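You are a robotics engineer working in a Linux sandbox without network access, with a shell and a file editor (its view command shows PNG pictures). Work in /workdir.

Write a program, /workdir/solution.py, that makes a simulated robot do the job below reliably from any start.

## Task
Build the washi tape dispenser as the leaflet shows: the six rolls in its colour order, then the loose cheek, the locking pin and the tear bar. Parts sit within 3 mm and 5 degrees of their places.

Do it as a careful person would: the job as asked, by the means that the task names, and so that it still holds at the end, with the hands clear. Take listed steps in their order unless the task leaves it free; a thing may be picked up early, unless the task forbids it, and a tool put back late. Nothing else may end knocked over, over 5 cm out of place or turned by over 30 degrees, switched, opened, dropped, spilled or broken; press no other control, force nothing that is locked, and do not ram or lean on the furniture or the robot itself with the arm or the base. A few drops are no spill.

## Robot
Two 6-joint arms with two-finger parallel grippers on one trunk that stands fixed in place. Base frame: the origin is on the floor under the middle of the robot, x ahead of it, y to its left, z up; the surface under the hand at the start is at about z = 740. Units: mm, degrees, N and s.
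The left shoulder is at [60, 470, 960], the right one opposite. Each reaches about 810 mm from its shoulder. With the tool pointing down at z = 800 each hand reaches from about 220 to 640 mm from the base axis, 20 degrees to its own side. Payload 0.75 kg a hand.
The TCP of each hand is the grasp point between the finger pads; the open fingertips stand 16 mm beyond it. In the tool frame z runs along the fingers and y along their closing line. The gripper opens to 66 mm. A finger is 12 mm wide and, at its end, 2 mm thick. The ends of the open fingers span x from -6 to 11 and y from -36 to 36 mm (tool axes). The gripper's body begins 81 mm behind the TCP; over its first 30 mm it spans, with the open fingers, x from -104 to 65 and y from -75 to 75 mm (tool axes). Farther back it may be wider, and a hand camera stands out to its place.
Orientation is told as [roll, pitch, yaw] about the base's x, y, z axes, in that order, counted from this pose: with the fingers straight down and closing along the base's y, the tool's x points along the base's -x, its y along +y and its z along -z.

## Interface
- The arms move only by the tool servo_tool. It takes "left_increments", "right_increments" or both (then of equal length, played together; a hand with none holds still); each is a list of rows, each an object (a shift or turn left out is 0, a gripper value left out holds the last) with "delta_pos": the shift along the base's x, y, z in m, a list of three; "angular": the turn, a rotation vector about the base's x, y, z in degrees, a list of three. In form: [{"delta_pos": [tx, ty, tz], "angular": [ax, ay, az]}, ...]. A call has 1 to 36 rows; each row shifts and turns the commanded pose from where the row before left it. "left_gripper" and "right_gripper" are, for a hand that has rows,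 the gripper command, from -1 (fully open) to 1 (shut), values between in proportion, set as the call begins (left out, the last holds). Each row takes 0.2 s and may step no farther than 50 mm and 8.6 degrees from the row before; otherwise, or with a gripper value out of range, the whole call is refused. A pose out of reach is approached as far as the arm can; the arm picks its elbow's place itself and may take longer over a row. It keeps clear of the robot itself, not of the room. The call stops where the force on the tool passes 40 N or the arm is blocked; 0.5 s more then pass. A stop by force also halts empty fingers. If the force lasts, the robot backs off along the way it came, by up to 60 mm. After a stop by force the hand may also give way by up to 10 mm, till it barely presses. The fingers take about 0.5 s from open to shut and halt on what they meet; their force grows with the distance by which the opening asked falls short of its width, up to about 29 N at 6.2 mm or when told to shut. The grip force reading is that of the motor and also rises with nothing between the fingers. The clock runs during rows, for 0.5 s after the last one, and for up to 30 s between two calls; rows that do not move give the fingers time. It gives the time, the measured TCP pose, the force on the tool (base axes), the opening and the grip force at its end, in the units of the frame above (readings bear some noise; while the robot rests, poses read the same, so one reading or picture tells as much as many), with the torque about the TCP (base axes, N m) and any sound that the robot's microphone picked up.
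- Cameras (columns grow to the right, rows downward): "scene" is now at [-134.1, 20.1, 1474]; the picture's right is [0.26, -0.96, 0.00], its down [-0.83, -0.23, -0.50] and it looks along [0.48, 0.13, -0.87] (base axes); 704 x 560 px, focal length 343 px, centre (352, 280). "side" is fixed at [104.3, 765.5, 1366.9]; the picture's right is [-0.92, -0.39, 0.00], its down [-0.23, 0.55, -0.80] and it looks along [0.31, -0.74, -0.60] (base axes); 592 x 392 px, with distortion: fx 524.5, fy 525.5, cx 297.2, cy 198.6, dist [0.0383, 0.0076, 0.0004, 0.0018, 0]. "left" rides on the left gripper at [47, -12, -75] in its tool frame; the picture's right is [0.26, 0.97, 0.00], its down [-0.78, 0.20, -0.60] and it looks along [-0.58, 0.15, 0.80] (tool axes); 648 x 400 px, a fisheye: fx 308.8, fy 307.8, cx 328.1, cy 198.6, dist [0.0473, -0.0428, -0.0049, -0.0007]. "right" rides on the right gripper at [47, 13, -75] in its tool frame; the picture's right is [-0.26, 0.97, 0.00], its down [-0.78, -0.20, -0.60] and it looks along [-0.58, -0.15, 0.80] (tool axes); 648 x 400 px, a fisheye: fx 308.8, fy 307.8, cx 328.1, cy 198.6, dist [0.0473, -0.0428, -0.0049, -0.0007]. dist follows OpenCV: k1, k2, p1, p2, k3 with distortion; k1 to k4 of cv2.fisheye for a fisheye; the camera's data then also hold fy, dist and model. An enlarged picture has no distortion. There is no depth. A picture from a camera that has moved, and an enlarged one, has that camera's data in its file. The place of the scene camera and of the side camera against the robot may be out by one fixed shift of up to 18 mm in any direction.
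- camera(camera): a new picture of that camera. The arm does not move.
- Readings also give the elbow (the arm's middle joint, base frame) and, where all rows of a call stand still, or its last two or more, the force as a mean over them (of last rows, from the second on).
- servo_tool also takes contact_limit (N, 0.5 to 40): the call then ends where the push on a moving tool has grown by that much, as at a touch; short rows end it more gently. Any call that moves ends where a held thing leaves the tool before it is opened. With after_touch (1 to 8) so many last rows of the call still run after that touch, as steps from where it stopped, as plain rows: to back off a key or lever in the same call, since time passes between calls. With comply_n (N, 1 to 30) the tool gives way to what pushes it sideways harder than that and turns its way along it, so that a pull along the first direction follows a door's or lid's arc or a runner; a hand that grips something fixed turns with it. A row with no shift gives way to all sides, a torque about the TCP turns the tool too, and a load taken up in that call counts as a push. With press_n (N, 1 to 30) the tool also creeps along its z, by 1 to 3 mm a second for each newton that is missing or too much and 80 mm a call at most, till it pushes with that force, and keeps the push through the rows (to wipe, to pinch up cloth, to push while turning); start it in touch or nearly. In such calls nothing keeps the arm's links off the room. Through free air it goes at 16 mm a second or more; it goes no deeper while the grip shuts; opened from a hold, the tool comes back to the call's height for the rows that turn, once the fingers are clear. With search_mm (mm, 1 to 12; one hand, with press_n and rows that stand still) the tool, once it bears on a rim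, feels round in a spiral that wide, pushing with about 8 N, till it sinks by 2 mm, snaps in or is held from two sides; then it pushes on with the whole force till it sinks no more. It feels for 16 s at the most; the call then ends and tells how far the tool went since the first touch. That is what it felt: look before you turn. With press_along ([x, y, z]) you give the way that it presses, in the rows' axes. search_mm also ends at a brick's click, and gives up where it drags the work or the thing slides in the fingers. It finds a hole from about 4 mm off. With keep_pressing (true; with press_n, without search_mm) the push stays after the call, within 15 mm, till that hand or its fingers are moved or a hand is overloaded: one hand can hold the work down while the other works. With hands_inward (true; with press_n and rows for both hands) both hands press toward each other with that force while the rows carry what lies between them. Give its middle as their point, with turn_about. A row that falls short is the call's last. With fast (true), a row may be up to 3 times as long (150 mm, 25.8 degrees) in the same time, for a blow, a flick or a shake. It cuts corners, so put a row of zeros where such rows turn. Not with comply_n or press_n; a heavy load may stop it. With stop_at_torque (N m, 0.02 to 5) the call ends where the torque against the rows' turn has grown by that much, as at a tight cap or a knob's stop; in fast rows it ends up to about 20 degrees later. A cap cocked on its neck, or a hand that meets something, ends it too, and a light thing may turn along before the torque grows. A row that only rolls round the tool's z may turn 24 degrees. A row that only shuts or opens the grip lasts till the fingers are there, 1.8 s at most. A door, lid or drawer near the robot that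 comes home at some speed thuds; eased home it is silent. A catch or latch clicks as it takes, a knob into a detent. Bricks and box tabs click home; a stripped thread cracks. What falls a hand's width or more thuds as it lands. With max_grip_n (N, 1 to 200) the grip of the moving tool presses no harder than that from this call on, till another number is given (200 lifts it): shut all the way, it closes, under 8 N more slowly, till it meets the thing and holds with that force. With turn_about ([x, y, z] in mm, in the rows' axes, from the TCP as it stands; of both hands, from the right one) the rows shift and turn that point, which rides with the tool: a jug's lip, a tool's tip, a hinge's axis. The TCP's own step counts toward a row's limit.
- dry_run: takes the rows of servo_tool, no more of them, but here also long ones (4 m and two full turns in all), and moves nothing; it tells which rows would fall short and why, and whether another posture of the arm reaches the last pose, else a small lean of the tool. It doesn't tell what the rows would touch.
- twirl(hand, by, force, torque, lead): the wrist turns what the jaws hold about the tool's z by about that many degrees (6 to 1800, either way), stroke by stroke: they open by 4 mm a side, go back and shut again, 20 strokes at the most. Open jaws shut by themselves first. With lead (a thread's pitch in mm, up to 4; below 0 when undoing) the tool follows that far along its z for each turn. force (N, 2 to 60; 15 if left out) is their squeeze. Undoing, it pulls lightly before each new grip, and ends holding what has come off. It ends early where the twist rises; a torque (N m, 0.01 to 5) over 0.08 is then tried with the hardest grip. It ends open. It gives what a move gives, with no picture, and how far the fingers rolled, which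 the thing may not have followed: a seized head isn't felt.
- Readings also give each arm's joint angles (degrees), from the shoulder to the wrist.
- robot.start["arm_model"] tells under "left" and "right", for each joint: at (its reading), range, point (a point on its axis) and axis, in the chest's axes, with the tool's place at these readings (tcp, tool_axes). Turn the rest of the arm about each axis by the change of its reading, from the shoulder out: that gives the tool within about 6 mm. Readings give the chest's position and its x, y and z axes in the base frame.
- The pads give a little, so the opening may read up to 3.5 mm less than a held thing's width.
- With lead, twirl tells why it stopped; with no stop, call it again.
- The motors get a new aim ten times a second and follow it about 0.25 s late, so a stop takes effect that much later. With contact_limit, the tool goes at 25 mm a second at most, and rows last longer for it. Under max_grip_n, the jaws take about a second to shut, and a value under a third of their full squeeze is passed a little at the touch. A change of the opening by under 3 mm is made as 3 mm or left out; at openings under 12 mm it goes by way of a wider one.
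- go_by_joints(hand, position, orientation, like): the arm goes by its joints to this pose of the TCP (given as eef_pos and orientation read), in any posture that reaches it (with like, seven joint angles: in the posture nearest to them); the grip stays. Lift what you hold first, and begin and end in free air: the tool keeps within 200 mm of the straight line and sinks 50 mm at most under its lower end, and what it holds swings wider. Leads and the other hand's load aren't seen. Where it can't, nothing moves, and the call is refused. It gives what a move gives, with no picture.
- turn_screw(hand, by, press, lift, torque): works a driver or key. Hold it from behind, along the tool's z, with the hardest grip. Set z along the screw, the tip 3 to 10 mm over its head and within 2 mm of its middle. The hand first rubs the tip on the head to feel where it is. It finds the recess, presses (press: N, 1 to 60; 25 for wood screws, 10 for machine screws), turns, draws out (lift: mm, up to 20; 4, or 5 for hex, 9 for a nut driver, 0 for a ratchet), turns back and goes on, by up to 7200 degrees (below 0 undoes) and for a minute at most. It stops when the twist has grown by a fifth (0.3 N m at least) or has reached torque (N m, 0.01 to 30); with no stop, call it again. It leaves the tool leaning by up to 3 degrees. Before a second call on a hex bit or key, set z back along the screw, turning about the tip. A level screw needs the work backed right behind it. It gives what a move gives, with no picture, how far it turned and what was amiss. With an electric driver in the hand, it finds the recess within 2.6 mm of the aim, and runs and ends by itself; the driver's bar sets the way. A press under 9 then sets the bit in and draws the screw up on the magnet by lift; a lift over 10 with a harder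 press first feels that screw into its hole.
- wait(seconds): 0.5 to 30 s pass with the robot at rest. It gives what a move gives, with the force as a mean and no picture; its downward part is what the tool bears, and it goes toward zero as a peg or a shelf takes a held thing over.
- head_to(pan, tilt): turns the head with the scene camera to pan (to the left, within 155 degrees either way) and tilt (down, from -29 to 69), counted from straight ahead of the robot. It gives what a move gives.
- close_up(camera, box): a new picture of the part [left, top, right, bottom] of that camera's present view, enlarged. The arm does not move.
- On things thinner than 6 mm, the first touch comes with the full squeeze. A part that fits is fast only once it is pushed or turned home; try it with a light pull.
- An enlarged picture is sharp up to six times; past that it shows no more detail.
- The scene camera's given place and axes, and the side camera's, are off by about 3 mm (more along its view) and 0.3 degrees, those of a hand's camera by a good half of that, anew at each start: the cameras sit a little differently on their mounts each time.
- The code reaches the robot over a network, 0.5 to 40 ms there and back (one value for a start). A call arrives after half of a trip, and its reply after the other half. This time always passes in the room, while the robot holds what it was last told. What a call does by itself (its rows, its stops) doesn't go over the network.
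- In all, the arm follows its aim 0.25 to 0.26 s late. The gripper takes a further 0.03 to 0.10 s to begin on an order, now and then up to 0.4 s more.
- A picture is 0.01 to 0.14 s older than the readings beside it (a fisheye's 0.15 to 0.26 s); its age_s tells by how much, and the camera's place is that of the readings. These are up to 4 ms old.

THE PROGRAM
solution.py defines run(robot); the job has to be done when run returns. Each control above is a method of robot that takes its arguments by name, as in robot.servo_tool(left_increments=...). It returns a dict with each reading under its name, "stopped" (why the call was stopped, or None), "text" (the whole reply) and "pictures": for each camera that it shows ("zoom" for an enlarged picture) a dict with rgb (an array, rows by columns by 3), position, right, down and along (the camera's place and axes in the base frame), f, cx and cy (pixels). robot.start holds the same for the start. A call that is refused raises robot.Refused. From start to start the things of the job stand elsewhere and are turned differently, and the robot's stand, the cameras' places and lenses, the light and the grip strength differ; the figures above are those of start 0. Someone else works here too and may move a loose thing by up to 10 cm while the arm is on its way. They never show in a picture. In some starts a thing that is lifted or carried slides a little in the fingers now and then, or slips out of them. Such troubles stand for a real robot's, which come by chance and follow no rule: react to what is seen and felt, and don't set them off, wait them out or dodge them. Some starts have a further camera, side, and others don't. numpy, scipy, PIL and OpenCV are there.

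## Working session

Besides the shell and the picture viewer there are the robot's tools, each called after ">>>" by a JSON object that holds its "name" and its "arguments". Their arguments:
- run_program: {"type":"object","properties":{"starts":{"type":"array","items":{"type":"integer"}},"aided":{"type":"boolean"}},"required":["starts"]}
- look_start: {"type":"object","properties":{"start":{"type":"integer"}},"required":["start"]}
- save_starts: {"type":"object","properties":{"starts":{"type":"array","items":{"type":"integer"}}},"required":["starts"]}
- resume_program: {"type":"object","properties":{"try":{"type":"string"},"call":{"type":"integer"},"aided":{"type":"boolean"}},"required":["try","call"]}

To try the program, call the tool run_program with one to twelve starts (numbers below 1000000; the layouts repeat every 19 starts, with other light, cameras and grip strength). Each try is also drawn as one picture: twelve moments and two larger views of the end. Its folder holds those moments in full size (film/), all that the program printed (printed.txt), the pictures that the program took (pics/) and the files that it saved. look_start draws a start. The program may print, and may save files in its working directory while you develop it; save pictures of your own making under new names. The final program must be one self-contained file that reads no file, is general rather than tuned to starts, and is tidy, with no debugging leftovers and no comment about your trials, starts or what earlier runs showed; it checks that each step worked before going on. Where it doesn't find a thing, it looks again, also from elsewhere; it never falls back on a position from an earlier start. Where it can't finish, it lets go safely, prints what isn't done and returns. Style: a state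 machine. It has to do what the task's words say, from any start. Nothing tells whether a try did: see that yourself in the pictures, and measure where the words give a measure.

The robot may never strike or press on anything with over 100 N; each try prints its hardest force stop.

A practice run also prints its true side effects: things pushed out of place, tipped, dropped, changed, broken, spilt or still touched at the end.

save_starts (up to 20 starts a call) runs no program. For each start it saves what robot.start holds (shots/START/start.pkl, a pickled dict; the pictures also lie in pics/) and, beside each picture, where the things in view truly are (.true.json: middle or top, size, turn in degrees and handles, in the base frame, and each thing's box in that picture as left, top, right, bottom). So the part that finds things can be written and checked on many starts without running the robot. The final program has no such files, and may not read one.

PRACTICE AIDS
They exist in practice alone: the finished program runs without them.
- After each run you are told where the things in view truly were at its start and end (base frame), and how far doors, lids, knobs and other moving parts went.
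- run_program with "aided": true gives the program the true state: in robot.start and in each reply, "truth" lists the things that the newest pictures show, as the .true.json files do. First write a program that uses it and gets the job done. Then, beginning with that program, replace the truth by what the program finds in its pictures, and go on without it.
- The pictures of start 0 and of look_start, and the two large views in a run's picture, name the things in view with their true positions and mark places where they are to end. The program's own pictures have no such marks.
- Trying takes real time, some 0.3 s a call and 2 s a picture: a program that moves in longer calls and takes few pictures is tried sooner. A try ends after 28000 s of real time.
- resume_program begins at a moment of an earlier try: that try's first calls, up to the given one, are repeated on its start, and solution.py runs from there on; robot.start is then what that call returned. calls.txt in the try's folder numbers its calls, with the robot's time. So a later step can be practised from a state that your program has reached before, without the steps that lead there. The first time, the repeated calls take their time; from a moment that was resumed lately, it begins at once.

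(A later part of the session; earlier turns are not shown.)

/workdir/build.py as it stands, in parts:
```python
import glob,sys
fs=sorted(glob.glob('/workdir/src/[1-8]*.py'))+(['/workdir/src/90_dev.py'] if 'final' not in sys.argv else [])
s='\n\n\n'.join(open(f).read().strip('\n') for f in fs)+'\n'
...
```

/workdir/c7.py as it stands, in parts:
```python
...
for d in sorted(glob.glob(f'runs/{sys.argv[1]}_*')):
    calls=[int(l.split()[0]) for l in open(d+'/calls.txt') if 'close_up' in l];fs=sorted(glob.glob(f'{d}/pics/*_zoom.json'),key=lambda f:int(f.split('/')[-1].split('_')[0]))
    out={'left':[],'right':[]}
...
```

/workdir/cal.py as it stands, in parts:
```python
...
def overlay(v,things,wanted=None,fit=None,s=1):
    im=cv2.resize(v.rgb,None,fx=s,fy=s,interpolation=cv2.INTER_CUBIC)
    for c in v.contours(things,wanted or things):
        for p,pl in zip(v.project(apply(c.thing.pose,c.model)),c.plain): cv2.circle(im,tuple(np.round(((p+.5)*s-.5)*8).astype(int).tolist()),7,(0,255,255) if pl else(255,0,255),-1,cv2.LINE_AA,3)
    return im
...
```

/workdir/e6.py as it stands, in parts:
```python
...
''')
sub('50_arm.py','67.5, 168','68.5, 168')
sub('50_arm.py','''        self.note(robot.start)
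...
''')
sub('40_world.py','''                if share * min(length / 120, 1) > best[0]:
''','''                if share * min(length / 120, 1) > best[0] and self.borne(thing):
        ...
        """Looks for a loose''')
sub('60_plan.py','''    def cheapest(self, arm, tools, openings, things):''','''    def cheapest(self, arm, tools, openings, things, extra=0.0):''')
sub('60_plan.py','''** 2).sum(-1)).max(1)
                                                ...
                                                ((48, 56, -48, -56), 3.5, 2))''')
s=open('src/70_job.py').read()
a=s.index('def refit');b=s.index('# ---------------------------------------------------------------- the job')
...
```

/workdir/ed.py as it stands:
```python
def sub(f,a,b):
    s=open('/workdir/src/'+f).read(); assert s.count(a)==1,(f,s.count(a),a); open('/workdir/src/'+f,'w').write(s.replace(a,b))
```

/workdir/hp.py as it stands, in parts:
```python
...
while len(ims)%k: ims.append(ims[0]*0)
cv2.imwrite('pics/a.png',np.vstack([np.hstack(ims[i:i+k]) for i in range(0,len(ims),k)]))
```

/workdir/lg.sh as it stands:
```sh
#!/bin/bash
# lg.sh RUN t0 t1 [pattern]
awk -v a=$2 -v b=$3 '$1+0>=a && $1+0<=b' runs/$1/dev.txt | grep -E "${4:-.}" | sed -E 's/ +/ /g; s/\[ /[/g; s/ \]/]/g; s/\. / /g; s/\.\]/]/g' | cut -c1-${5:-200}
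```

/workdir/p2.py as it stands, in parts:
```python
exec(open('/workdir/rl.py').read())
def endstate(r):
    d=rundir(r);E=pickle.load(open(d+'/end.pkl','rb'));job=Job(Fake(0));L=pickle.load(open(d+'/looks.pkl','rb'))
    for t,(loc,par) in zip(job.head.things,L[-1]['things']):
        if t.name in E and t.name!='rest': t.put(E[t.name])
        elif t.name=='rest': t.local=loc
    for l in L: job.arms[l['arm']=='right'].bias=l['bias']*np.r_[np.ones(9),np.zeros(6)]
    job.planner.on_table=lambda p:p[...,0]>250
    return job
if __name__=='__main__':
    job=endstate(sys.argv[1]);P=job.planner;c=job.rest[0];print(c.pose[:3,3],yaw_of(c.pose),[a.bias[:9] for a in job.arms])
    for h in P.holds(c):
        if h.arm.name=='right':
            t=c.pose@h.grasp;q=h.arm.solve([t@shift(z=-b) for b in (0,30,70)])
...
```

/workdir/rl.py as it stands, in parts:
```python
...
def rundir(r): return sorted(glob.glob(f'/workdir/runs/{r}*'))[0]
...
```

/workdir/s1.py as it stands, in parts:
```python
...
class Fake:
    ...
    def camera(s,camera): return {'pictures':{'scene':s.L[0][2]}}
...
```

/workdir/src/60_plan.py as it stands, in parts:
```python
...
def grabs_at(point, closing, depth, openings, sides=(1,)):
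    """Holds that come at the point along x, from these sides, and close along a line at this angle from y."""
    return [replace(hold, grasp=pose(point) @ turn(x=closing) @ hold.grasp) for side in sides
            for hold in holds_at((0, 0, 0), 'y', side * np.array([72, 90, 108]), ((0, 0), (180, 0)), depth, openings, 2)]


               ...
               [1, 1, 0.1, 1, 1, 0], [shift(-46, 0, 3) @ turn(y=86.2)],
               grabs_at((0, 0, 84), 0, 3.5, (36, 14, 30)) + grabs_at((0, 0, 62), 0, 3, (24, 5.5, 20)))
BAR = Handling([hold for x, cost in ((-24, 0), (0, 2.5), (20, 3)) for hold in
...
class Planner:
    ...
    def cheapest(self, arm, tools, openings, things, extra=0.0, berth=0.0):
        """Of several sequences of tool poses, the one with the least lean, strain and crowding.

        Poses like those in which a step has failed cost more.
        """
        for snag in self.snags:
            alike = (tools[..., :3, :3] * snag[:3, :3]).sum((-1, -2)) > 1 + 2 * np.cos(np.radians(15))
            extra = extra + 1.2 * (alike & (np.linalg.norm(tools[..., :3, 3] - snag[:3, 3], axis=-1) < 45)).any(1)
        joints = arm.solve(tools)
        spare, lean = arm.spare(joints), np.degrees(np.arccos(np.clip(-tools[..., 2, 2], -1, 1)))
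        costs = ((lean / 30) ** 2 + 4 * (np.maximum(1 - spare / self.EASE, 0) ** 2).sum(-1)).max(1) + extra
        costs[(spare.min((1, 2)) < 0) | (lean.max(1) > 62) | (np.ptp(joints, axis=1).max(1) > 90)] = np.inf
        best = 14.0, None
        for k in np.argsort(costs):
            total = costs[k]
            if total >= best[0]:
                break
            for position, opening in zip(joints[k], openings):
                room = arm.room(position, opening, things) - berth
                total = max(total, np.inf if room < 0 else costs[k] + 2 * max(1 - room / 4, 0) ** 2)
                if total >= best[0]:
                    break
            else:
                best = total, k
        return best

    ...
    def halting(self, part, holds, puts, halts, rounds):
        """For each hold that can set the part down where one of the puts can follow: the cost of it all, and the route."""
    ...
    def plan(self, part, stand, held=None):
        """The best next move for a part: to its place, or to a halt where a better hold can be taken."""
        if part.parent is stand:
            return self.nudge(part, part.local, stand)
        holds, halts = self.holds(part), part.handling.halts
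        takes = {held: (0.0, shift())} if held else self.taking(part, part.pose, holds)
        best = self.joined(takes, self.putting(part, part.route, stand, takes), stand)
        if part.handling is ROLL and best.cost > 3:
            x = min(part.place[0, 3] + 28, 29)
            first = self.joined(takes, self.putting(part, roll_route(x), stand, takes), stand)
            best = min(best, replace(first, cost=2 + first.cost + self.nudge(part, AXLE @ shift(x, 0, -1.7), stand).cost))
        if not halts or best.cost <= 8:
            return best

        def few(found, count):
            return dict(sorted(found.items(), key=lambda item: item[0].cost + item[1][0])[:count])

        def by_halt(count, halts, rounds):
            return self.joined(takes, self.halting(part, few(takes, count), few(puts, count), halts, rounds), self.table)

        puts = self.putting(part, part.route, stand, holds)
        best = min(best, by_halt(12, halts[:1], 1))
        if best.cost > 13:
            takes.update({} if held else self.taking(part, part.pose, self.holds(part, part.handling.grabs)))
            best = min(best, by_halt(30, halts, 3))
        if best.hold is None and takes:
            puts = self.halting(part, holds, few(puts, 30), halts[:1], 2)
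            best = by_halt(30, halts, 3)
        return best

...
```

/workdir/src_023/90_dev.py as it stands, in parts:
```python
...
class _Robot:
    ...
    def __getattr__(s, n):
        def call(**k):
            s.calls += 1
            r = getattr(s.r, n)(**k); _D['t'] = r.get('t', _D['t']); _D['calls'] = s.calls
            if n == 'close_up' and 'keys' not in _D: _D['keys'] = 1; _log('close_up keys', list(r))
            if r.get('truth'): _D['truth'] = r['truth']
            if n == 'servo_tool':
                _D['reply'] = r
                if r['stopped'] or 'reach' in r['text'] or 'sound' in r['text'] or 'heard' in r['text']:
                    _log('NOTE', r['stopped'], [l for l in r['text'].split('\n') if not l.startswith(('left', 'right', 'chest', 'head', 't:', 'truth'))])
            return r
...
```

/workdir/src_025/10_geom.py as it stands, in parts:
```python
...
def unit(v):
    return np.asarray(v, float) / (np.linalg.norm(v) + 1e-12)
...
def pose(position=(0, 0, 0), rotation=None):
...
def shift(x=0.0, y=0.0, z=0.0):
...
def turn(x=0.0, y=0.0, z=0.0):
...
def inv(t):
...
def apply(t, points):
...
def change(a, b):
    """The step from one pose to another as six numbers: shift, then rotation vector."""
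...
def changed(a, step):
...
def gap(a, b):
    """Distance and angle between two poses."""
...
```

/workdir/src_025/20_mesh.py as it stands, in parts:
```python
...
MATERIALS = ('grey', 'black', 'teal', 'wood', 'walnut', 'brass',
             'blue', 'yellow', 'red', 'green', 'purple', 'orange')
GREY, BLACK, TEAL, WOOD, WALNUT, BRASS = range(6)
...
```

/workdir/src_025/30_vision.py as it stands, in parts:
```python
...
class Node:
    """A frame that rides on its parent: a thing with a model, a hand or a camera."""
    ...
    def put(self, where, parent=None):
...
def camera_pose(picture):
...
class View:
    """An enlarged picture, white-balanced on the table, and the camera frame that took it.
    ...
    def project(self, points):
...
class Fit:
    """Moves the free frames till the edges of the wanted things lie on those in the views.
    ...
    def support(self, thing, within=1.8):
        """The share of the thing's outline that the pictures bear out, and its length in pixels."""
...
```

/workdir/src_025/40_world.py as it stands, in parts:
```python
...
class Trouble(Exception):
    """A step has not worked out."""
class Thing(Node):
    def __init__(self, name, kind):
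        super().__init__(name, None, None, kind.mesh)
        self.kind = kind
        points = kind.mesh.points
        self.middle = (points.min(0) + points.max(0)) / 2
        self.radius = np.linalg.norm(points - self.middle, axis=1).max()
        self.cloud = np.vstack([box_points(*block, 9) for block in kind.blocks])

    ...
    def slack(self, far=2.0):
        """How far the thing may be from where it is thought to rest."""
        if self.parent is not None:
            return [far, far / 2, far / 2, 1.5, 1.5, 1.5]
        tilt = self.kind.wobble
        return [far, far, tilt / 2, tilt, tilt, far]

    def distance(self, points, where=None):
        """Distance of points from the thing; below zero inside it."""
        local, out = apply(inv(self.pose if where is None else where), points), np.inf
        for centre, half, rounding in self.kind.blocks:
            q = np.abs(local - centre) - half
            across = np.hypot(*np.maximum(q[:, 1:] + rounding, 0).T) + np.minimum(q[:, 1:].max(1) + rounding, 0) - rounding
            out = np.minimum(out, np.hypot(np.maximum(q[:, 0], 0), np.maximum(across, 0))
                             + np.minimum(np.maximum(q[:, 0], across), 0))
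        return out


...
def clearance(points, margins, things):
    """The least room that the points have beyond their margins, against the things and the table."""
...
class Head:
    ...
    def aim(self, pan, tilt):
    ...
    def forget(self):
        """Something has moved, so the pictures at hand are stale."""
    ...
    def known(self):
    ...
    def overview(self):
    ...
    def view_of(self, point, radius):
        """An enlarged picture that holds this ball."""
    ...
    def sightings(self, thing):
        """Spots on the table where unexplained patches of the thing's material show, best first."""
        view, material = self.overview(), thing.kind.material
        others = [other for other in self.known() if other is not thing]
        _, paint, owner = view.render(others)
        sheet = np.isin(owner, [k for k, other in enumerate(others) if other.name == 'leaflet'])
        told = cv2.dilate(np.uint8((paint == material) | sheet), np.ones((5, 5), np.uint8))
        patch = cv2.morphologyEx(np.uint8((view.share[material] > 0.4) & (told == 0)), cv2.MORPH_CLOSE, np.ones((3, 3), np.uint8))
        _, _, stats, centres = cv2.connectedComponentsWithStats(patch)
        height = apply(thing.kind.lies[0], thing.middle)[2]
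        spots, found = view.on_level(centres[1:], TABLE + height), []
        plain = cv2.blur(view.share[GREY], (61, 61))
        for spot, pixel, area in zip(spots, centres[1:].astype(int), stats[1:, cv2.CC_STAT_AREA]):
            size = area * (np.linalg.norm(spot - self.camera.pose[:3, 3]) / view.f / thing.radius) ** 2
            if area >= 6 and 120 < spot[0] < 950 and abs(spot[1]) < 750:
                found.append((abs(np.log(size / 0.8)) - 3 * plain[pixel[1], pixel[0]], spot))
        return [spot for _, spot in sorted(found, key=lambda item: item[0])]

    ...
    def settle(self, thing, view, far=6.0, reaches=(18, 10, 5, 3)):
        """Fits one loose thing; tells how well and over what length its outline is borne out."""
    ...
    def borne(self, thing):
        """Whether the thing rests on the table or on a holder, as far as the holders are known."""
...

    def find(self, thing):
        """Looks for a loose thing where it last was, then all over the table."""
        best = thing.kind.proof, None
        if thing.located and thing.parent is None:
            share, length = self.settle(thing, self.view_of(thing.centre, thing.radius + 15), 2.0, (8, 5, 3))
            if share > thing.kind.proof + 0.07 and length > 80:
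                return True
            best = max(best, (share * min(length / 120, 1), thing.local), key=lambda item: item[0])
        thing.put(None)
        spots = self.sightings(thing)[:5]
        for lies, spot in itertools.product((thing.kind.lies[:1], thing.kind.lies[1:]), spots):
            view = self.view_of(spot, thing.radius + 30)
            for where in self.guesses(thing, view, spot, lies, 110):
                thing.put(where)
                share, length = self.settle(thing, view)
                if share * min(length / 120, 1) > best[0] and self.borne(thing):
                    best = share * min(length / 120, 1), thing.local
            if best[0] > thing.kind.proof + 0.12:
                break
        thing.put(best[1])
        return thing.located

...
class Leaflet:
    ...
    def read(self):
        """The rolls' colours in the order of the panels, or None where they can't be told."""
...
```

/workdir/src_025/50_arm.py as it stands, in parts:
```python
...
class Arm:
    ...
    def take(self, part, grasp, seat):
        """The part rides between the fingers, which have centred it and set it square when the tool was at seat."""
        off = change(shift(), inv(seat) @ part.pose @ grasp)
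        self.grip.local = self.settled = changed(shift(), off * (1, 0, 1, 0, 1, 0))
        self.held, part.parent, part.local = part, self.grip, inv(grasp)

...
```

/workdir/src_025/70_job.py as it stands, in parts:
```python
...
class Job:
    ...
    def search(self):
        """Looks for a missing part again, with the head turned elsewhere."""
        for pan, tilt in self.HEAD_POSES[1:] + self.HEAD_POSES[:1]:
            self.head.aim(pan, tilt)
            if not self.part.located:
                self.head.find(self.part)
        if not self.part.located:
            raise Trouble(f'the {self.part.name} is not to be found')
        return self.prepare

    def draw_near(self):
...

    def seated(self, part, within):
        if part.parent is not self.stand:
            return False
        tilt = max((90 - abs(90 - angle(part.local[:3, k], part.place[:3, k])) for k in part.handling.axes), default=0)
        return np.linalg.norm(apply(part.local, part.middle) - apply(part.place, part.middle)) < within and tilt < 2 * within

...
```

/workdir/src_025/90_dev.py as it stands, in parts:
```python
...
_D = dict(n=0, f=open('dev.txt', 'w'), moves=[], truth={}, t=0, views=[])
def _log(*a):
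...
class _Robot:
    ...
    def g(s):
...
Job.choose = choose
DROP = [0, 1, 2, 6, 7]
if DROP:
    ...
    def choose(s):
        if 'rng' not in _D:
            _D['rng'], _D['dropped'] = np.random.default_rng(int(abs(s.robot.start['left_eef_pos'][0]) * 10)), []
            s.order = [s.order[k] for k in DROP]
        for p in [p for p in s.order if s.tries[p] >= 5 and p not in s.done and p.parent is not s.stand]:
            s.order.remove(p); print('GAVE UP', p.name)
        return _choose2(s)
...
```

```bash
cd /workdir && python3 - <<'E'
from ed import sub
sub('60_plan.py', """            puts = self.halting(part, holds, few(puts, 30), halts[:1], 2)
            best = by_halt(30, halts, 3)""", """            puts = self.halting(part, holds, few(puts, 30), halts[:1], 2)
            best = by_halt(None, halts, 2)""")
sub('60_plan.py', "side * np.array([72, 90, 108])", "side * np.arange(54, 127, 18)")
sub('60_plan.py', "grabs_at((0, 0, 84), 0, 3.5, (36, 14, 30)) + grabs_at((0, 0, 62), 0, 3, (24, 5.5, 20))", "grabs_at((0, 0, 84), 0, 3, (28, 14, 26)) + grabs_at((0, 0, 62), 0, 2.5, (18, 5.5, 18))")
E
cat > f1.py <<'E'
exec(open('/workdir/p2.py').read().split("if __name__")[0])
def pics(d):
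    out=[]
    for f in sorted(glob.glob(f'{d}/pics/*_zoom.json'),key=lambda f:int(f.split('/')[-1].split('_')[0])):
        p=json.load(open(f))
        if p['position'][2]>1300: p['file']=f[:-4]+'png'; out.append(p)
    return out
def scene(r):
    """job at the end of a run; the head's pictures are taken from those at hand"""
    d=rundir(r);job=endstate(r);L=pickle.load(open(d+'/looks.pkl','rb'));h=job.head;h.mount.local,h.camera.local,h.white=L[-1]['head']
    return job,pics(d)
def view(job,p):
    h=job.head;p=dict(p,rgb=np.array(Image.open(p['file']).convert('RGB')));g=camera_pose(p)
    cam=Node('c',changed(pose(g[:3,3]),ERR(job))@pose(rotation=g[:3,:3]));return View(p,cam,h.white)
def ERR(job): return job.err
if __name__=='__main__':
    for r in ('024_start85','024_start76','024_start77','024_start81'):
        print(r); os.system(f"grep -n -E 'found|TROUBLE|DROP' runs/{r}/dev.txt | cut -c1-150 | uniq -f2 | tail -22")
E
sed -i '1i import os' f1.py; python3 f1.py
```

```text
82: 296.1 found 23 [-0.   0.  -2.2 -0.1 -0.1 -0. ] missing ['yellow roll']
84: 310.7 TROUBLE Trouble('the yellow roll is not to be found')
88: 310.7 found 25 [-0.   0.  -2.2 -0.1 -0.1 -0. ] missing ['yellow roll']
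90: 325.6 TROUBLE Trouble('the yellow roll is not to be found')
94: 325.6 found 27 [-0.   0.  -2.2 -0.1 -0.1 -0. ] missing ['yellow roll']
96: 339.7 TROUBLE Trouble('the yellow roll is not to be found')
100: 339.7 found 29 [-0.   0.  -2.2 -0.1 -0.1 -0. ] missing ['yellow roll']
110: 376.9 DROP red roll 0.56 [423.3 188.8 877.7]
116: 392.7 found 33 [-0.   0.  -2.2 -0.1 -0.1 -0. ] missing ['yellow roll']
171: 601.5 DROP cheek 0.14 [ 539.6 -165.5  797.8]
230: 822.3 TROUBLE Trouble('the cheek does not go in')
304:1099.0 TROUBLE Trouble('the cheek does not go in')
354:1291.7 DROP pin 0.59 [466.4  90.9 908.3]
361:1314.7 found 124 [-0.   0.  -2.2 -0.1 -0.1 -0. ] missing ['yellow roll', 'pin']
363:1327.4 TROUBLE Trouble('the pin is not to be found')
367:1327.4 found 126 [-0.   0.  -2.2 -0.1 -0.1 -0. ] missing ['yellow roll', 'pin']
369:1341.3 TROUBLE Trouble('the pin is not to be found')
373:1341.3 found 128 [-0.   0.  -2.2 -0.1 -0.1 -0. ] missing ['yellow roll', 'pin']
375:1354.9 TROUBLE Trouble('the pin is not to be found')
379:1354.9 found 130 [-0.   0.  -2.2 -0.1 -0.1 -0. ] missing ['yellow roll', 'pin']
381:1369.0 TROUBLE Trouble('the pin is not to be found')
385:1369.0 found 132 [-0.   0.  -2.2 -0.1 -0.1 -0. ] missing ['yellow roll', 'pin']
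102: 331.2 DROP red roll 0.67 [369.4 146.2 870.3]
109: 347.6 found 30 [-0.   0.   0.7 -0.3  0.1 -0. ] missing []
163: 546.4 DROP cheek 0.8 [333.7  -4.8 903.2]
169: 568.2 found 47 [-0.   0.   0.7 -0.3  0.1 -0. ] missing ['cheek']
171: 603.0 TROUBLE Trouble('the cheek is not to be found')
175: 603.0 found 49 [-0.   0.   0.7 -0.3  0.1 -0. ] missing ['cheek']
177: 643.8 TROUBLE Trouble('the cheek is not to be found')
181: 643.8 found 51 [-0.   0.   0.7 -0.3  0.1 -0. ] missing ['cheek']
183: 687.4 TROUBLE Trouble('the cheek is not to be found')
187: 687.4 found 53 [-0.   0.   0.7 -0.3  0.1 -0. ] missing ['cheek']
189: 734.1 TROUBLE Trouble('the cheek is not to be found')
193: 734.1 found 55 [-0.   0.   0.7 -0.3  0.1 -0. ] missing ['cheek']
203: 783.4 DROP pin 0.32 [478.4 110.9 852.1]
209: 802.8 found 59 [-0.   0.   0.7 -0.3  0.1 -0. ] missing ['cheek', 'pin']
212: 819.9 TROUBLE Trouble('no arm can take the pin')
216: 819.9 found 61 [-0.   0.   0.7 -0.3  0.1 -0. ] missing ['cheek']
218: 819.9 TROUBLE Trouble('no arm can take the pin')
222: 819.9 found 63 [-0.   0.   0.7 -0.3  0.1 -0. ] missing ['cheek']
224: 819.9 TROUBLE Trouble('no arm can take the pin')
228: 819.9 found 65 [-0.   0.   0.7 -0.3  0.1 -0. ] missing ['cheek']
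230: 819.9 TROUBLE Trouble('no arm can take the pin')
234: 819.9 found 67 [-0.   0.   0.7 -0.3  0.1 -0. ] missing ['cheek']
4:  16.4 found 1 [ -0.    0.  -11.   -0.   -0.1   0. ] missing []
16:  64.8 DROP blue roll 0.14 [ 297.  -138.7  851.4]
22:  85.5 found 6 [ -0.    0.  -11.   -0.   -0.1   0. ] missing []
60: 227.0 DROP yellow roll 0.85 [383.9  68.5 874.8]
66: 247.6 found 19 [ -0.    0.  -11.   -0.   -0.1   0. ] missing []
122: 468.6 DROP red roll 0.99 [362.6  19.8 852.7]
128: 494.9 found 37 [ -0.    0.  -11.   -0.   -0.1   0. ] missing []
165: 617.9 DROP cheek 0.79 [393.9 -21.5 814.4]
171: 637.4 found 50 [ -0.    0.  -11.   -0.   -0.1   0. ] missing []
206: 758.2 DROP pin 0.95 [364.6  25.5 896.9]
213: 779.8 found 62 [ -0.    0.  -11.   -0.   -0.1   0. ] missing ['pin']
215: 800.3 TROUBLE Trouble('the pin is not to be found')
219: 800.3 found 64 [ -0.    0.  -11.   -0.   -0.1   0. ] missing ['pin']
221: 819.9 TROUBLE Trouble('the pin is not to be found')
225: 819.9 found 66 [ -0.    0.  -11.   -0.   -0.1   0. ] missing ['pin']
227: 839.7 TROUBLE Trouble('the pin is not to be found')
231: 839.7 found 68 [ -0.    0.  -11.   -0.   -0.1   0. ] missing ['pin']
233: 859.4 TROUBLE Trouble('the pin is not to be found')
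237: 859.4 found 70 [ -0.    0.  -11.   -0.   -0.1   0. ] missing ['pin']
111: 372.0 DROP red roll 0.26 [393.8 323.7 844.3]
117: 385.0 found 34 [-0.  -0.  -7.4 -0.1  0.2 -0. ] missing []
119: 385.0 TROUBLE Trouble('no arm can take the red roll')
123: 385.0 found 36 [-0.  -0.  -7.4 -0.1  0.2 -0. ] missing []
125: 385.0 TROUBLE Trouble('no arm can take the red roll')
129: 385.0 found 38 [-0.  -0.  -7.4 -0.1  0.2 -0. ] missing []
131: 385.0 TROUBLE Trouble('no arm can take the red roll')
135: 385.0 found 40 [-0.  -0.  -7.4 -0.1  0.2 -0. ] missing []
137: 385.0 TROUBLE Trouble('no arm can take the red roll')
141: 385.0 found 42 [-0.  -0.  -7.4 -0.1  0.2 -0. ] missing []
151: 474.7 DROP cheek 0.47 [507.6 -85.2 885.5]
157: 493.9 found 46 [-0.  -0.  -7.4 -0.1  0.2 -0. ] missing ['cheek']
159: 522.3 TROUBLE Trouble('the cheek is not to be found')
163: 522.3 found 48 [-0.  -0.  -7.4 -0.1  0.2 -0. ] missing ['cheek']
165: 554.0 TROUBLE Trouble('the cheek is not to be found')
169: 554.0 found 50 [-0.  -0.  -7.4 -0.1  0.2 -0. ] missing ['cheek']
171: 586.5 TROUBLE Trouble('the cheek is not to be found')
175: 586.5 found 52 [-0.  -0.  -7.4 -0.1  0.2 -0. ] missing ['cheek']
177: 619.5 TROUBLE Trouble('the cheek is not to be found')
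181: 619.5 found 54 [-0.  -0.  -7.4 -0.1  0.2 -0. ] missing ['cheek']
191: 667.7 DROP pin 0.92 [499.9  26.7 878.5]
198: 689.2 found 58 [-0.  -0.  -7.4 -0.1  0.2 -0. ] missing ['cheek']
024_start85
024_start76
024_start77
024_start81
```

```bash
cd /workdir && python3 - <<'E'
from ed import sub
sub('40_world.py', '''        self.kind = kind
        points = kind.mesh.points
''', '''        self.kind, self.leaning = kind, False
        points = kind.mesh.points
''')
sub('40_world.py', "        tilt = self.kind.wobble\n", "        tilt = 4 * far if self.leaning else self.kind.wobble\n")
sub('40_world.py', '''    def distance(self, points, where=None):''', '''    def leans(self):
        """Poses aslant of those in which the thing can rest, with its lowest point on the table."""
        turned = [turn(x=tilt) @ turn(z=about) @ lie
                  for lie in self.kind.lies[1:] for tilt in (12, 32, 55) for about in range(0, 360, 45)]
        return [shift(z=-apply(lie, self.mesh.points)[:, 2].min()) @ lie for lie in turned]

    def distance(self, points, where=None):''')
sub('40_world.py', '''    def find(self, thing):
        """Looks for a loose thing where it last was, then all over the table."""
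''', '''    def lower(self, thing):
        """Its distance is hard to see, so a leaning thing is moved along the line of sight till it touches."""
        ray, others = unit(thing.centre - self.camera.pose[:3, 3]), [other for other in self.known() if other is not thing]
        for where in (pose(ray * step) @ thing.pose for step in np.arange(-15, 15, 0.5)):
            if clearance(apply(where, thing.cloud), 0.0, others) < 0:
                return thing.put(where)

    def find(self, thing, leaning=False):
        """Looks for a loose thing where it last was, then all over the table; with leaning, in any pose."""
''')
sub('40_world.py', '''        thing.put(None)
        spots = self.sightings(thing)[:5]
        for lies, spot in itertools.product((thing.kind.lies[:1], thing.kind.lies[1:]), spots):
''', '''        thing.put(None)
        thing.leaning = leaning or thing.leaning and best[1] is not None
        spots = self.sightings(thing)[:5]
        for lies, spot in itertools.product([thing.leans()] if leaning else (thing.kind.lies[:1], thing.kind.lies[1:]), spots):
''')
sub('40_world.py', '''                share, length = self.settle(thing, view)
                if share * min(length / 120, 1) > best[0] and self.borne(thing):
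''', '''                share, length = self.settle(thing, view)
                if leaning:
                    self.lower(thing)
                if share * min(length / 120, 1) > best[0] and (leaning or self.borne(thing)):
''')
E
cat > f2.py <<'E'
import os
exec(open('/workdir/f1.py').read().split("if __name__=='__main__':\n    for r")[0])
def prep(r,name,last=14):
    job,P=scene(r);h=job.head
    e=[l for l in open(rundir(r)+'/dev.txt') if ' found ' in l][-1];job.err=np.array(e.split('[')[1].split(']')[0].split(),float)
    g=P[-1];P=[p for p in P[-40:] if np.allclose(p['position'],g['position'],atol=.2)]
    V=[view(job,p) for p in P[-last:]];h.camera=V[0].camera;h.whole=V[0]
    def enlarged(points):
        c=np.mean(points,0);ok=[v for v in V if (v.project(c)>110).all() and (v.project(c)<v.size-110).all()]
        return max(ok or V,key=lambda v:v.f)
    h.enlarged=enlarged;h.forget();h.wide=min(V,key=lambda v:v.f)
    E=pickle.load(open(rundir(r)+'/end.pkl','rb'))
    for t in h.things:
        if t.name not in E: t.put(None)
    return job,next(t for t in h.things if t.name==name)
if __name__=='__main__':
    ims=[]
    for r,n in (('024_start85','pin'),('024_start85','yellow roll'),('024_start76','cheek'),('024_start77','pin'),('024_start81','cheek'),('024_start84','pin')):
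        job,t=prep(r,n);h=job.head;t.put(None)
        print(r,n,[s.round() for s in h.sightings(t)[:5]])
        for lean in (False,True):
            t0=time.time();ok=h.find(t,lean)
            if ok: break
        if ok:
            v=h.view_of(t.centre,t.radius);print('   ',lean,t.centre,t.pose[2,:3],Fit([v],h.known(),[t],{t:[1e-3]*6},(3,)).support(t),'%.0fs'%(time.time()-t0))
            u=v.project(t.centre).astype(int);im=np.pad(overlay(v,h.known(),[t]),((200,200),(200,200),(0,0)));ims.append(im[u[1]+50:u[1]+350,u[0]+50:u[0]+350])
        else: print('    none','%.0fs'%(time.time()-t0))
    montage(ims,'pics/a.png',3,400)
E
timeout 570 python3 f2.py
```

```text
024_start85 pin [array([371., 226., 790.])]
    none 11s
024_start85 yellow roll [array([451.,  66., 767.]), array([409., 226., 767.])]
    True [420.09 228.39 755.62] [ 0.97  0.26 -0.  ] (np.float64(0.848644014742199), np.float64(586.2716584780753)) 17s
024_start76 cheek [array([469.,  96., 776.]), array([386.,  54., 776.]), array([517., 271., 776.]), array([ 273., -143.,  776.]), array([322., 372., 776.])]
    True [403.67  51.6  755.76] [-0.98 -0.2  -0.  ] (np.float64(0.9512368099760945), np.float64(558.6013748720137)) 38s
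024_start77 pin [array([378.,  34., 790.]), array([389., 140., 790.]), array([358., 138., 790.])]
    none 35s
024_start81 cheek [array([643.,  14., 776.]), array([645., 384., 776.]), array([ 395., -197.,  776.]), array([617., 397., 776.]), array([340., 378., 776.])]
    True [644.18  13.62 778.3 ] [ 0.58  0.81 -0.09] (np.float64(0.7936810300687842), np.float64(307.05009141960164)) 78s
024_start84 pin [array([290., 238., 790.]), array([349.,  60., 790.]), array([255., 227., 790.])]
    False [286.37 244.87 747.27] [-1.   -0.    0.09] (np.float64(0.8960776126679044), np.float64(431.80666803444404)) 2s
```

```bash
cd /workdir && cat > f3.py <<'E'
exec(open('/workdir/f2.py').read().split("if __name__=='__main__':\n    ims")[0])
COL=np.array([(200,200,200),(0,0,0),(0,110,110),(200,150,90),(90,50,30),(150,130,0),(0,0,255),(255,255,0),(255,0,0),(0,200,0),(160,0,200),(255,140,0)],float)
ims=[]
for r,c in (('024_start85',(464,59,748)),('024_start77',(378,25,790)),('024_start76',(491,106,748)),('024_start84',(286,245,748))):
    job,t=prep(r,'pin');h=job.head
    for v in (h.wide,h.enlarged([c])):
        u=v.project(np.array(c,float)).astype(int);k=int(v.f/750*65)
        for im in (v.rgb,np.uint8(np.tensordot(v.share,COL,(0,0)))):
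            im=np.pad(im,((300,300),(300,300),(0,0)))[u[1]+300-k:u[1]+300+k,u[0]+300-k:u[0]+300+k];ims.append(cv2.resize(im,(300,300)))
montage(ims,'pics/a.png',4,300)
E
python3 f3.py
```

```text
(no output)
```

View /workdir/pics/a.png

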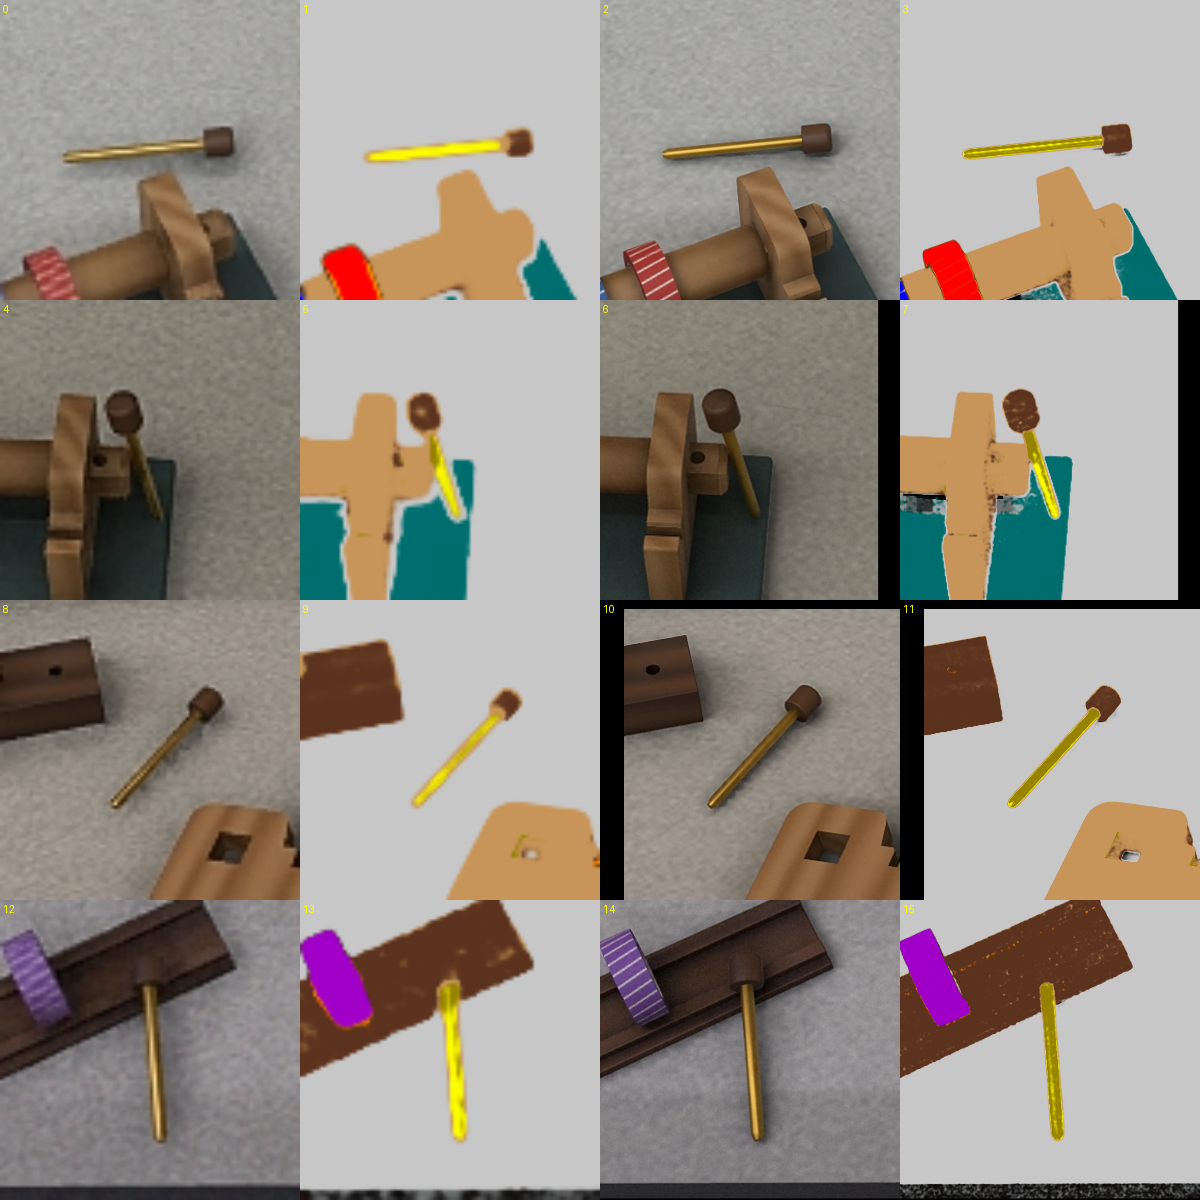

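```bash
cd /workdir && python3 - <<'E'
from ed import sub
sub('40_world.py', "for lie in self.kind.lies[1:] for tilt in (12, 32, 55) for about in range(0, 360, 45)]", "for lie in self.kind.lies for tilt in (14, 35) for about in range(0, 360, 45)]")
sub('40_world.py', '''        view, material = self.overview(), thing.kind.material
''', '''        view, materials = self.overview(), [thing.kind.material]
        if BRASS in materials:  # from afar, thin brass blurs into yellow
            materials.append(MATERIALS.index('yellow'))
''')
sub('40_world.py', "np.uint8((paint == material) | sheet)", "np.uint8(np.isin(paint, materials) | sheet)")
sub('40_world.py', '''        patch = cv2.morphologyEx(np.uint8((view.share[material] > 0.4) & (told == 0)), cv2.MORPH_CLOSE, np.ones((3, 3), np.uint8))
''', '''        patch = np.uint8((view.share[materials].sum(0) > 0.4) & (told == 0))
        patch = cv2.morphologyEx(patch, cv2.MORPH_CLOSE, np.ones((3, 3), np.uint8))
''')
sub('70_job.py', '''        """Looks for a missing part again, with the head turned elsewhere."""
        for pan, tilt in self.HEAD_POSES[1:] + self.HEAD_POSES[:1]:
            self.head.aim(pan, tilt)
            if not self.part.located:
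                self.head.find(self.part)
        if not self.part.located:
            raise Trouble(f'the {self.part.name} is not to be found')
        return self.prepare
''', '''        """Looks for a missing part on the stand, then again with the head turned elsewhere, then in any pose."""
        part = self.part
        if not self.find_on_stand(part):
            for pan, tilt in self.HEAD_POSES[1:] + self.HEAD_POSES[:1]:
                self.head.aim(pan, tilt)
                if not part.located:
                    self.head.find(part)
        if not (part.located or self.head.find(part, leaning=True)):
            raise Trouble(f'the {part.name} is not to be found')
        return self.choose if part.parent else self.prepare
''')
sub('70_job.py', '''    def seated(self, part, within):''', '''    def find_on_stand(self, part):
        """Looks for a part all along its way in."""
        views, first, best = [self.head.view_of(self.stand.centre, 115)], part.route[1].where, (0.6, None)
        for share in np.linspace(0, 1, int(gap(first, part.place)[0] / 4) + 2):
            part.parent, part.local = self.stand, changed(first, change(first, part.place) * share)
            share, length = Fit(views, self.head.known(), [part], {part: part.slack(3)}, (10, 6, 4, 3)).support(part, 2.4)
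            best = max(best, (share * min(length / 120, 1), part.local), key=lambda item: item[0])
        part.parent, part.local = (None, None) if best[1] is None else (self.stand, best[1])
        return part.located

    def seated(self, part, within):''')
sub('50_arm.py', "self.held, part.parent, part.local = part, self.grip, inv(grasp)", "self.held, part.parent, part.local, part.leaning = part, self.grip, inv(grasp), False")
E
sed -i "s/for r,n in (('024_start85','pin'),.*/for r,n in (('024_start85','pin'),('024_start85','yellow roll'),('024_start76','cheek'),('024_start77','pin'),('024_start91','pin'),('024_start76','pin')):/" f2.py; timeout 570 python3 f2.py
```

```text
024_start85 pin [array([392., 219., 790.]), array([433.,  63., 790.])]
    False [468.72  61.56 746.33] [-1.   -0.    0.07] (np.float64(0.9705757627424794), np.float64(522.1249330047032)) 1s
024_start85 yellow roll [array([451.,  66., 767.]), array([409., 226., 767.])]
    True [419.97 228.33 755.79] [ 0.97 -0.   -0.26] (np.float64(0.8471918713923741), np.float64(585.3214641812153)) 15s
024_start76 cheek [array([469.,  96., 776.]), array([386.,  54., 776.]), array([517., 271., 776.]), array([ 273., -143.,  776.]), array([322., 372., 776.])]
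    True [403.72  51.61 755.68] [-0.98 -0.2   0.  ] (np.float64(0.9623254123071229), np.float64(570.2588598676725)) 33s
024_start77 pin [array([365.,  30., 790.])]
    True [378.48  34.44 797.55] [0.2  0.16 0.97] (np.float64(0.6743377652434841), np.float64(174.53285859063524)) 17s
024_start91 pin [array([389.,  -3., 790.]), array([704., 684., 790.])]
    False [433.51  21.92 746.26] [-1.    0.    0.07] (np.float64(0.8780715364390873), np.float64(185.38247566835534)) 1s
024_start76 pin [array([451.,  98., 790.]), array([395.,  63., 790.])]
    False [493.02 100.06 746.95] [-1.    0.    0.08] (np.float64(0.9571302879959263), np.float64(428.8192477857889)) 1s
```

```bash
cd /workdir && ./lg.sh 024_start85 600 830 'look|plan|==|TROUBLE|feel' 170 | head -60
```

```text
 600.4 feel True 2 [0.6 -0.2 -1.2 0.1 -0 -0.1] F [0.7, 0.3, -3.7]
 604.0 == recover cheek call 465
 614.9 == resume cheek call 467
 614.9 look 51 c475 | che 0.75/526 || grip [3.5 0.1 17.5 1.4 -1 0.1] tool [0 0 0 0 0 0] w 15.0
 614.9 plan right 0.0 stand [42 7 56.3] lean 1 3 cpu 3.8
 614.9 == carry cheek call 475
 630.4 look 52 c478 | sta 0.93/951 | che 0.85/592 || grip [-0.6 -1.3 -0.3 0 -0.1 0.1] tool [-1.6 -1.2 -1.2 0.4 -1.4 -0.3] at [101.9 3.5 88.7] [2 -0.9 -0.7] w 15.0
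 630.4 == insert cheek call 478
 642.6 feel False 10 [0.9 0.4 3.9 0.4 -0.3 -0.1] F [0.2, -0.3, -0.3]
 642.6 look 53 c489 | sta 0.85/843 | che 0.88/474 || grip [0 0.6 -0.2 -0 0.6 -0] tool [0.2 -0.6 0.5 0.2 -0.8 -0] at [84.3 8.4 62.6] [1.9 0.1 -0.1] w 15.0
 649.0 feel False 5 [2.6 -0 4.6 0.2 -0.2 -0.2] F [-1.6, -2.3, -1.8]
 649.0 look 54 c495 | sta 0.87/859 | che 0.92/474 || grip [0.1 0.1 -0.2 -0 1 -0] tool [0.1 0.2 0 -0.1 -0.1 -0] at [84.2 9.9 62.5] [1.4 -0 -0.1] w 15.0
 655.4 feel False 5 [2.1 0.4 4.6 0.3 -0.5 -0.3] F [0.2, 1.3, -0.4]
 655.4 look 55 c501 | sta 0.87/850 | che 0.89/479 || grip [0 -0.3 -0.1 -0 0.5 -0.2] tool [-0 -0.4 -0.3 0.1 -0.1 -0] at [83.7 9.2 62] [1.1 0.1 -0.1] w 15.0
 661.9 feel False 5 [2 0.3 4.4 0.3 -0.4 -0] F [1.3, 1.4, 0.1]
 661.9 look 56 c507 | sta 0.90/875 | che 0.93/491 || grip [-0.1 0.3 -0 0 0.1 -0.1] tool [-0.2 0.3 0.1 0 0 0] at [83.3 9.1 61.6] [0.6 0.1 0.1] w 15.0
 669.7 feel True 6 [1.2 -0.2 0.7 0 0.1 0.1] F [4.6, 6.4, -2.5]
 669.7 look 57 c514 | sta 0.91/898 | che 0.91/579 || grip [0.1 -0.1 -0 -0 0.2 0.1] tool [-0.4 0.2 -0.6 -0.3 -0 -0] at [100.2 7.7 86.1] [0 -0.2 -0.1] w 15.0
 683.1 feel False 11 [1.4 0.6 4 0.5 -0.4 -0.1] F [-1.5, -1.6, 0.2]
 683.1 look 58 c526 | sta 0.90/891 | che 0.87/473 || grip [-0.1 -0.1 0.1 -0 -0.3 0.1] tool [0.2 -0.6 0.3 0.3 -0.5 -0] at [83.7 8.8 61.5] [0.8 0.3 -0.2] w 15.0
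 689.6 feel False 5 [1.6 1 4.3 0.5 -0.3 0] F [-1.0, -1.7, -0.1]
 689.6 look 59 c532 | sta 0.89/882 | che 0.86/474 || grip [0.1 -0.2 -0.1 0 0.3 0.1] tool [0.1 -0.1 -0.3 0 -0 -0] at [82.7 9.2 61.4] [0.8 0.3 -0] w 15.0
 696.2 feel False 5 [1 0.7 4.1 0.4 -0.3 -0.1] F [1.5, 2.2, 0.4]
 696.2 look 60 c538 | sta 0.91/866 | che 0.91/451 || grip [-0.1 0.1 0.2 0 -0.8 -0] tool [-0 0 0.2 0 -0 0] at [82.8 8.4 60.5] [-0.3 0.3 -0.1] w 15.4
 702.7 feel False 5 [1.5 0.4 4 0.3 -0.2 -0.1] F [-2.1, -2.3, -1.3]
 702.7 look 61 c544 | sta 0.90/862 | che 0.87/479 || grip [-0.1 0.1 -0 -0 -0.3 -0] tool [-0.1 -0 0.1 0 -0 -0] at [83.4 8.5 60.9] [0 0.2 -0.1] w 15.0
 710.6 feel True 6 [0.7 0.7 0.6 0.3 0 -0] F [4.1, 6.2, -1.9]
 710.6 look 62 c551 | sta 0.92/933 | che 0.97/565 || grip [-0.2 0.3 -0.1 0 0.3 0.1] tool [-0.4 0.2 -0.8 -0.4 0 -0] at [99.6 7.4 86] [0.2 -0 -0.1] w 15.0
 722.8 feel False 10 [1.2 1 3.4 0.4 -0.1 -0.2] F [1.5, 2.4, 0.0]
 722.8 look 63 c562 | sta 0.88/866 | che 0.80/468 || grip [0.1 -0.5 0.2 -0 -0.2 -0] tool [0.2 -0.4 0.6 0.3 -0.5 0] at [82.6 9 61] [0.7 0.4 -0.1] w 15.0
 729.2 feel False 5 [0.8 1.2 4 0.4 -0.2 -0] F [-1.8, -2.7, 0.2]
 729.2 look 64 c568 | sta 0.89/875 | che 0.81/472 || grip [0 0.3 -0.2 -0 -0.1 -0.1] tool [0.2 -0.1 0 0.1 -0.1 -0] at [82.7 8.6 61.1] [0.4 0.3 -0] w 15.0
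 735.6 feel False 5 [1.2 1.1 4 0.5 -0.3 0] F [2.5, 4.9, 2.5]
 735.6 look 65 c574 | sta 0.89/868 | che 0.88/458 || grip [-0.1 -0.1 -0 0 -0 0] tool [-0.1 -0 -0.1 -0 0 0] at [82.3 8.6 60.9] [0.4 0.3 0] w 15.0
 742.3 feel False 5 [1 1 3.9 0.3 -0.1 -0] F [1.8, 2.5, 0.1]
 742.3 look 66 c580 | sta 0.90/872 | che 0.89/482 || grip [0.2 0 0.1 0 0.3 0] tool [-0.2 -0 -0 -0 -0 0] at [82.4 8.4 60.9] [0.6 0.2 -0] w 15.0
 750.1 feel True 6 [0.7 0.3 -0.1 -0 0.1 0] F [4.8, 6.5, -2.4]
 750.1 look 67 c587 | sta 0.93/924 | che 0.97/563 || grip [-0 0.1 -0 0 -0.2 0] tool [-0.2 0.4 -0.8 -0.1 0.1 -0] at [99.6 7.5 84.9] [-0.4 -0 -0] w 15.0
 762.1 feel False 10 [1.1 0.7 3.1 0.4 -0.3 -0] F [3.1, 5.3, 0.7]
 762.1 look 68 c598 | sta 0.88/862 | che 0.80/472 || grip [0 0 0 -0 -0 0] tool [-0.1 -0.7 0.4 0.2 -0.5 -0] at [83.4 8.4 60.9] [1 0.3 -0.1] w 15.0
 768.6 feel False 5 [1.2 0.8 3.6 0.5 -0 -0.2] F [1.4, 2.8, 1.7]
 768.6 look 69 c604 | sta 0.88/841 | che 0.83/473 || grip [0 -0 -0.2 -0 0.7 -0] tool [0.1 -0.1 -0 0 -0.1 -0] at [82.9 8.7 61.1] [1 0.4 -0.1] w 15.0
 775.0 feel False 5 [1.1 1 3.7 0.3 -0.2 -0.1] F [1.4, 1.8, 1.8]
 775.0 look 70 c610 | sta 0.91/885 | che 0.91/443 || grip [0.1 -0.3 -0 0 0.3 -0.1] tool [-0 0.1 -0.2 -0 -0 0] at [82.1 8.8 60.7] [0.6 0.2 0] w 15.0
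 781.5 feel False 5 [1 1.1 3.5 0.4 -0.4 0] F [-0.2, 0.3, -0.6]
 781.5 look 71 c616 | sta 0.92/886 | che 0.96/465 || grip [0 0.1 0.1 0 -0.4 -0] tool [0 0.1 0.1 0.1 -0 -0] at [82.4 8.8 60.3] [0.1 0.3 0] w 15.0
 789.2 feel True 6 [0.1 0.5 0.5 -0 -0 0.1] F [4.0, 7.1, -1.2]
 789.2 look 72 c623 | sta 0.93/925 | che 0.95/567 || grip [0.1 -0.4 0.2 0 -0.2 -0] tool [-0.5 -0.2 -0.3 -0.1 0 0] at [99.1 6.8 85.8] [-0.3 -0.1 0.1] w 15.0
 802.6 feel False 11 [1.5 0.2 3.1 0.2 -0.4 0] F [1.9, 2.9, 1.8]
 802.6 look 73 c635 | sta 0.88/848 | che 0.80/480 || grip [-0.4 0.7 -0.2 -0 -0 0.1] tool [0.2 -0 0.4 0.2 -0.5 -0] at [84.3 8.7 61.1] [0.9 0 -0.1] w 15.0
 809.2 feel False 5 [1.5 0.3 3.8 0.3 -0.1 -0.1] F [4.9, 6.5, 2.7]
 809.2 look 74 c641 | sta 0.90/882 | che 0.90/470 || grip [0.1 -0.3 -0.2 -0 0.6 0] tool [0.1 -0.2 -0.2 0 -0 -0] at [83.3 8.7 61.1] [0.9 0.2 -0.1] w 15.0
 815.7 feel False 5 [1 0.7 3.9 0.3 -0 -0] F [-2.2, -2.8, -1.3]
 815.7 look 75 c647 | sta 0.92/866 | che 0.80/476 || grip [0.2 -0.1 0.1 0 0.6 0] tool [0.1 0 -0 -0.1 -0 -0] at [82.7 8.6 60.9] [0.7 0.2 -0] w 15.0
 822.3 feel False 5 [1.3 0.8 3.6 0.3 -0.2 0.1] F [-0.5, 0.7, 1.4]
 822.3 look 76 c653 | sta 0.91/856 | che 0.91/448 || grip [-0 -0.4 0.1 0 -1.4 -0.2] tool [0.2 -0.1 0 0.1 0 -0] at [82.4 8.8 59.4] [-1.1 0.2 0.2] w 15.0
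 822.3 TROUBLE Trouble('the cheek does not go in')
 822.3 == recover cheek call 653
```

```bash
cd /workdir && python3 - <<'E'
from ed import sub
sub('90_dev.py', "DROP = [0, 1, 2, 6, 7]", "DROP = [0, 1, 6, 7]")
sub('90_dev.py', "            if n == 'close_up' and 'keys' not in _D: _D['keys'] = 1; _log('close_up keys', list(r))\n", "") if "close_up keys" in open('src/90_dev.py').read() else None
sub('90_dev.py', "s.tries[p] >= 5", "s.tries[p] >= 6")
E
python3 build.py
```

```text
2029 lines
```

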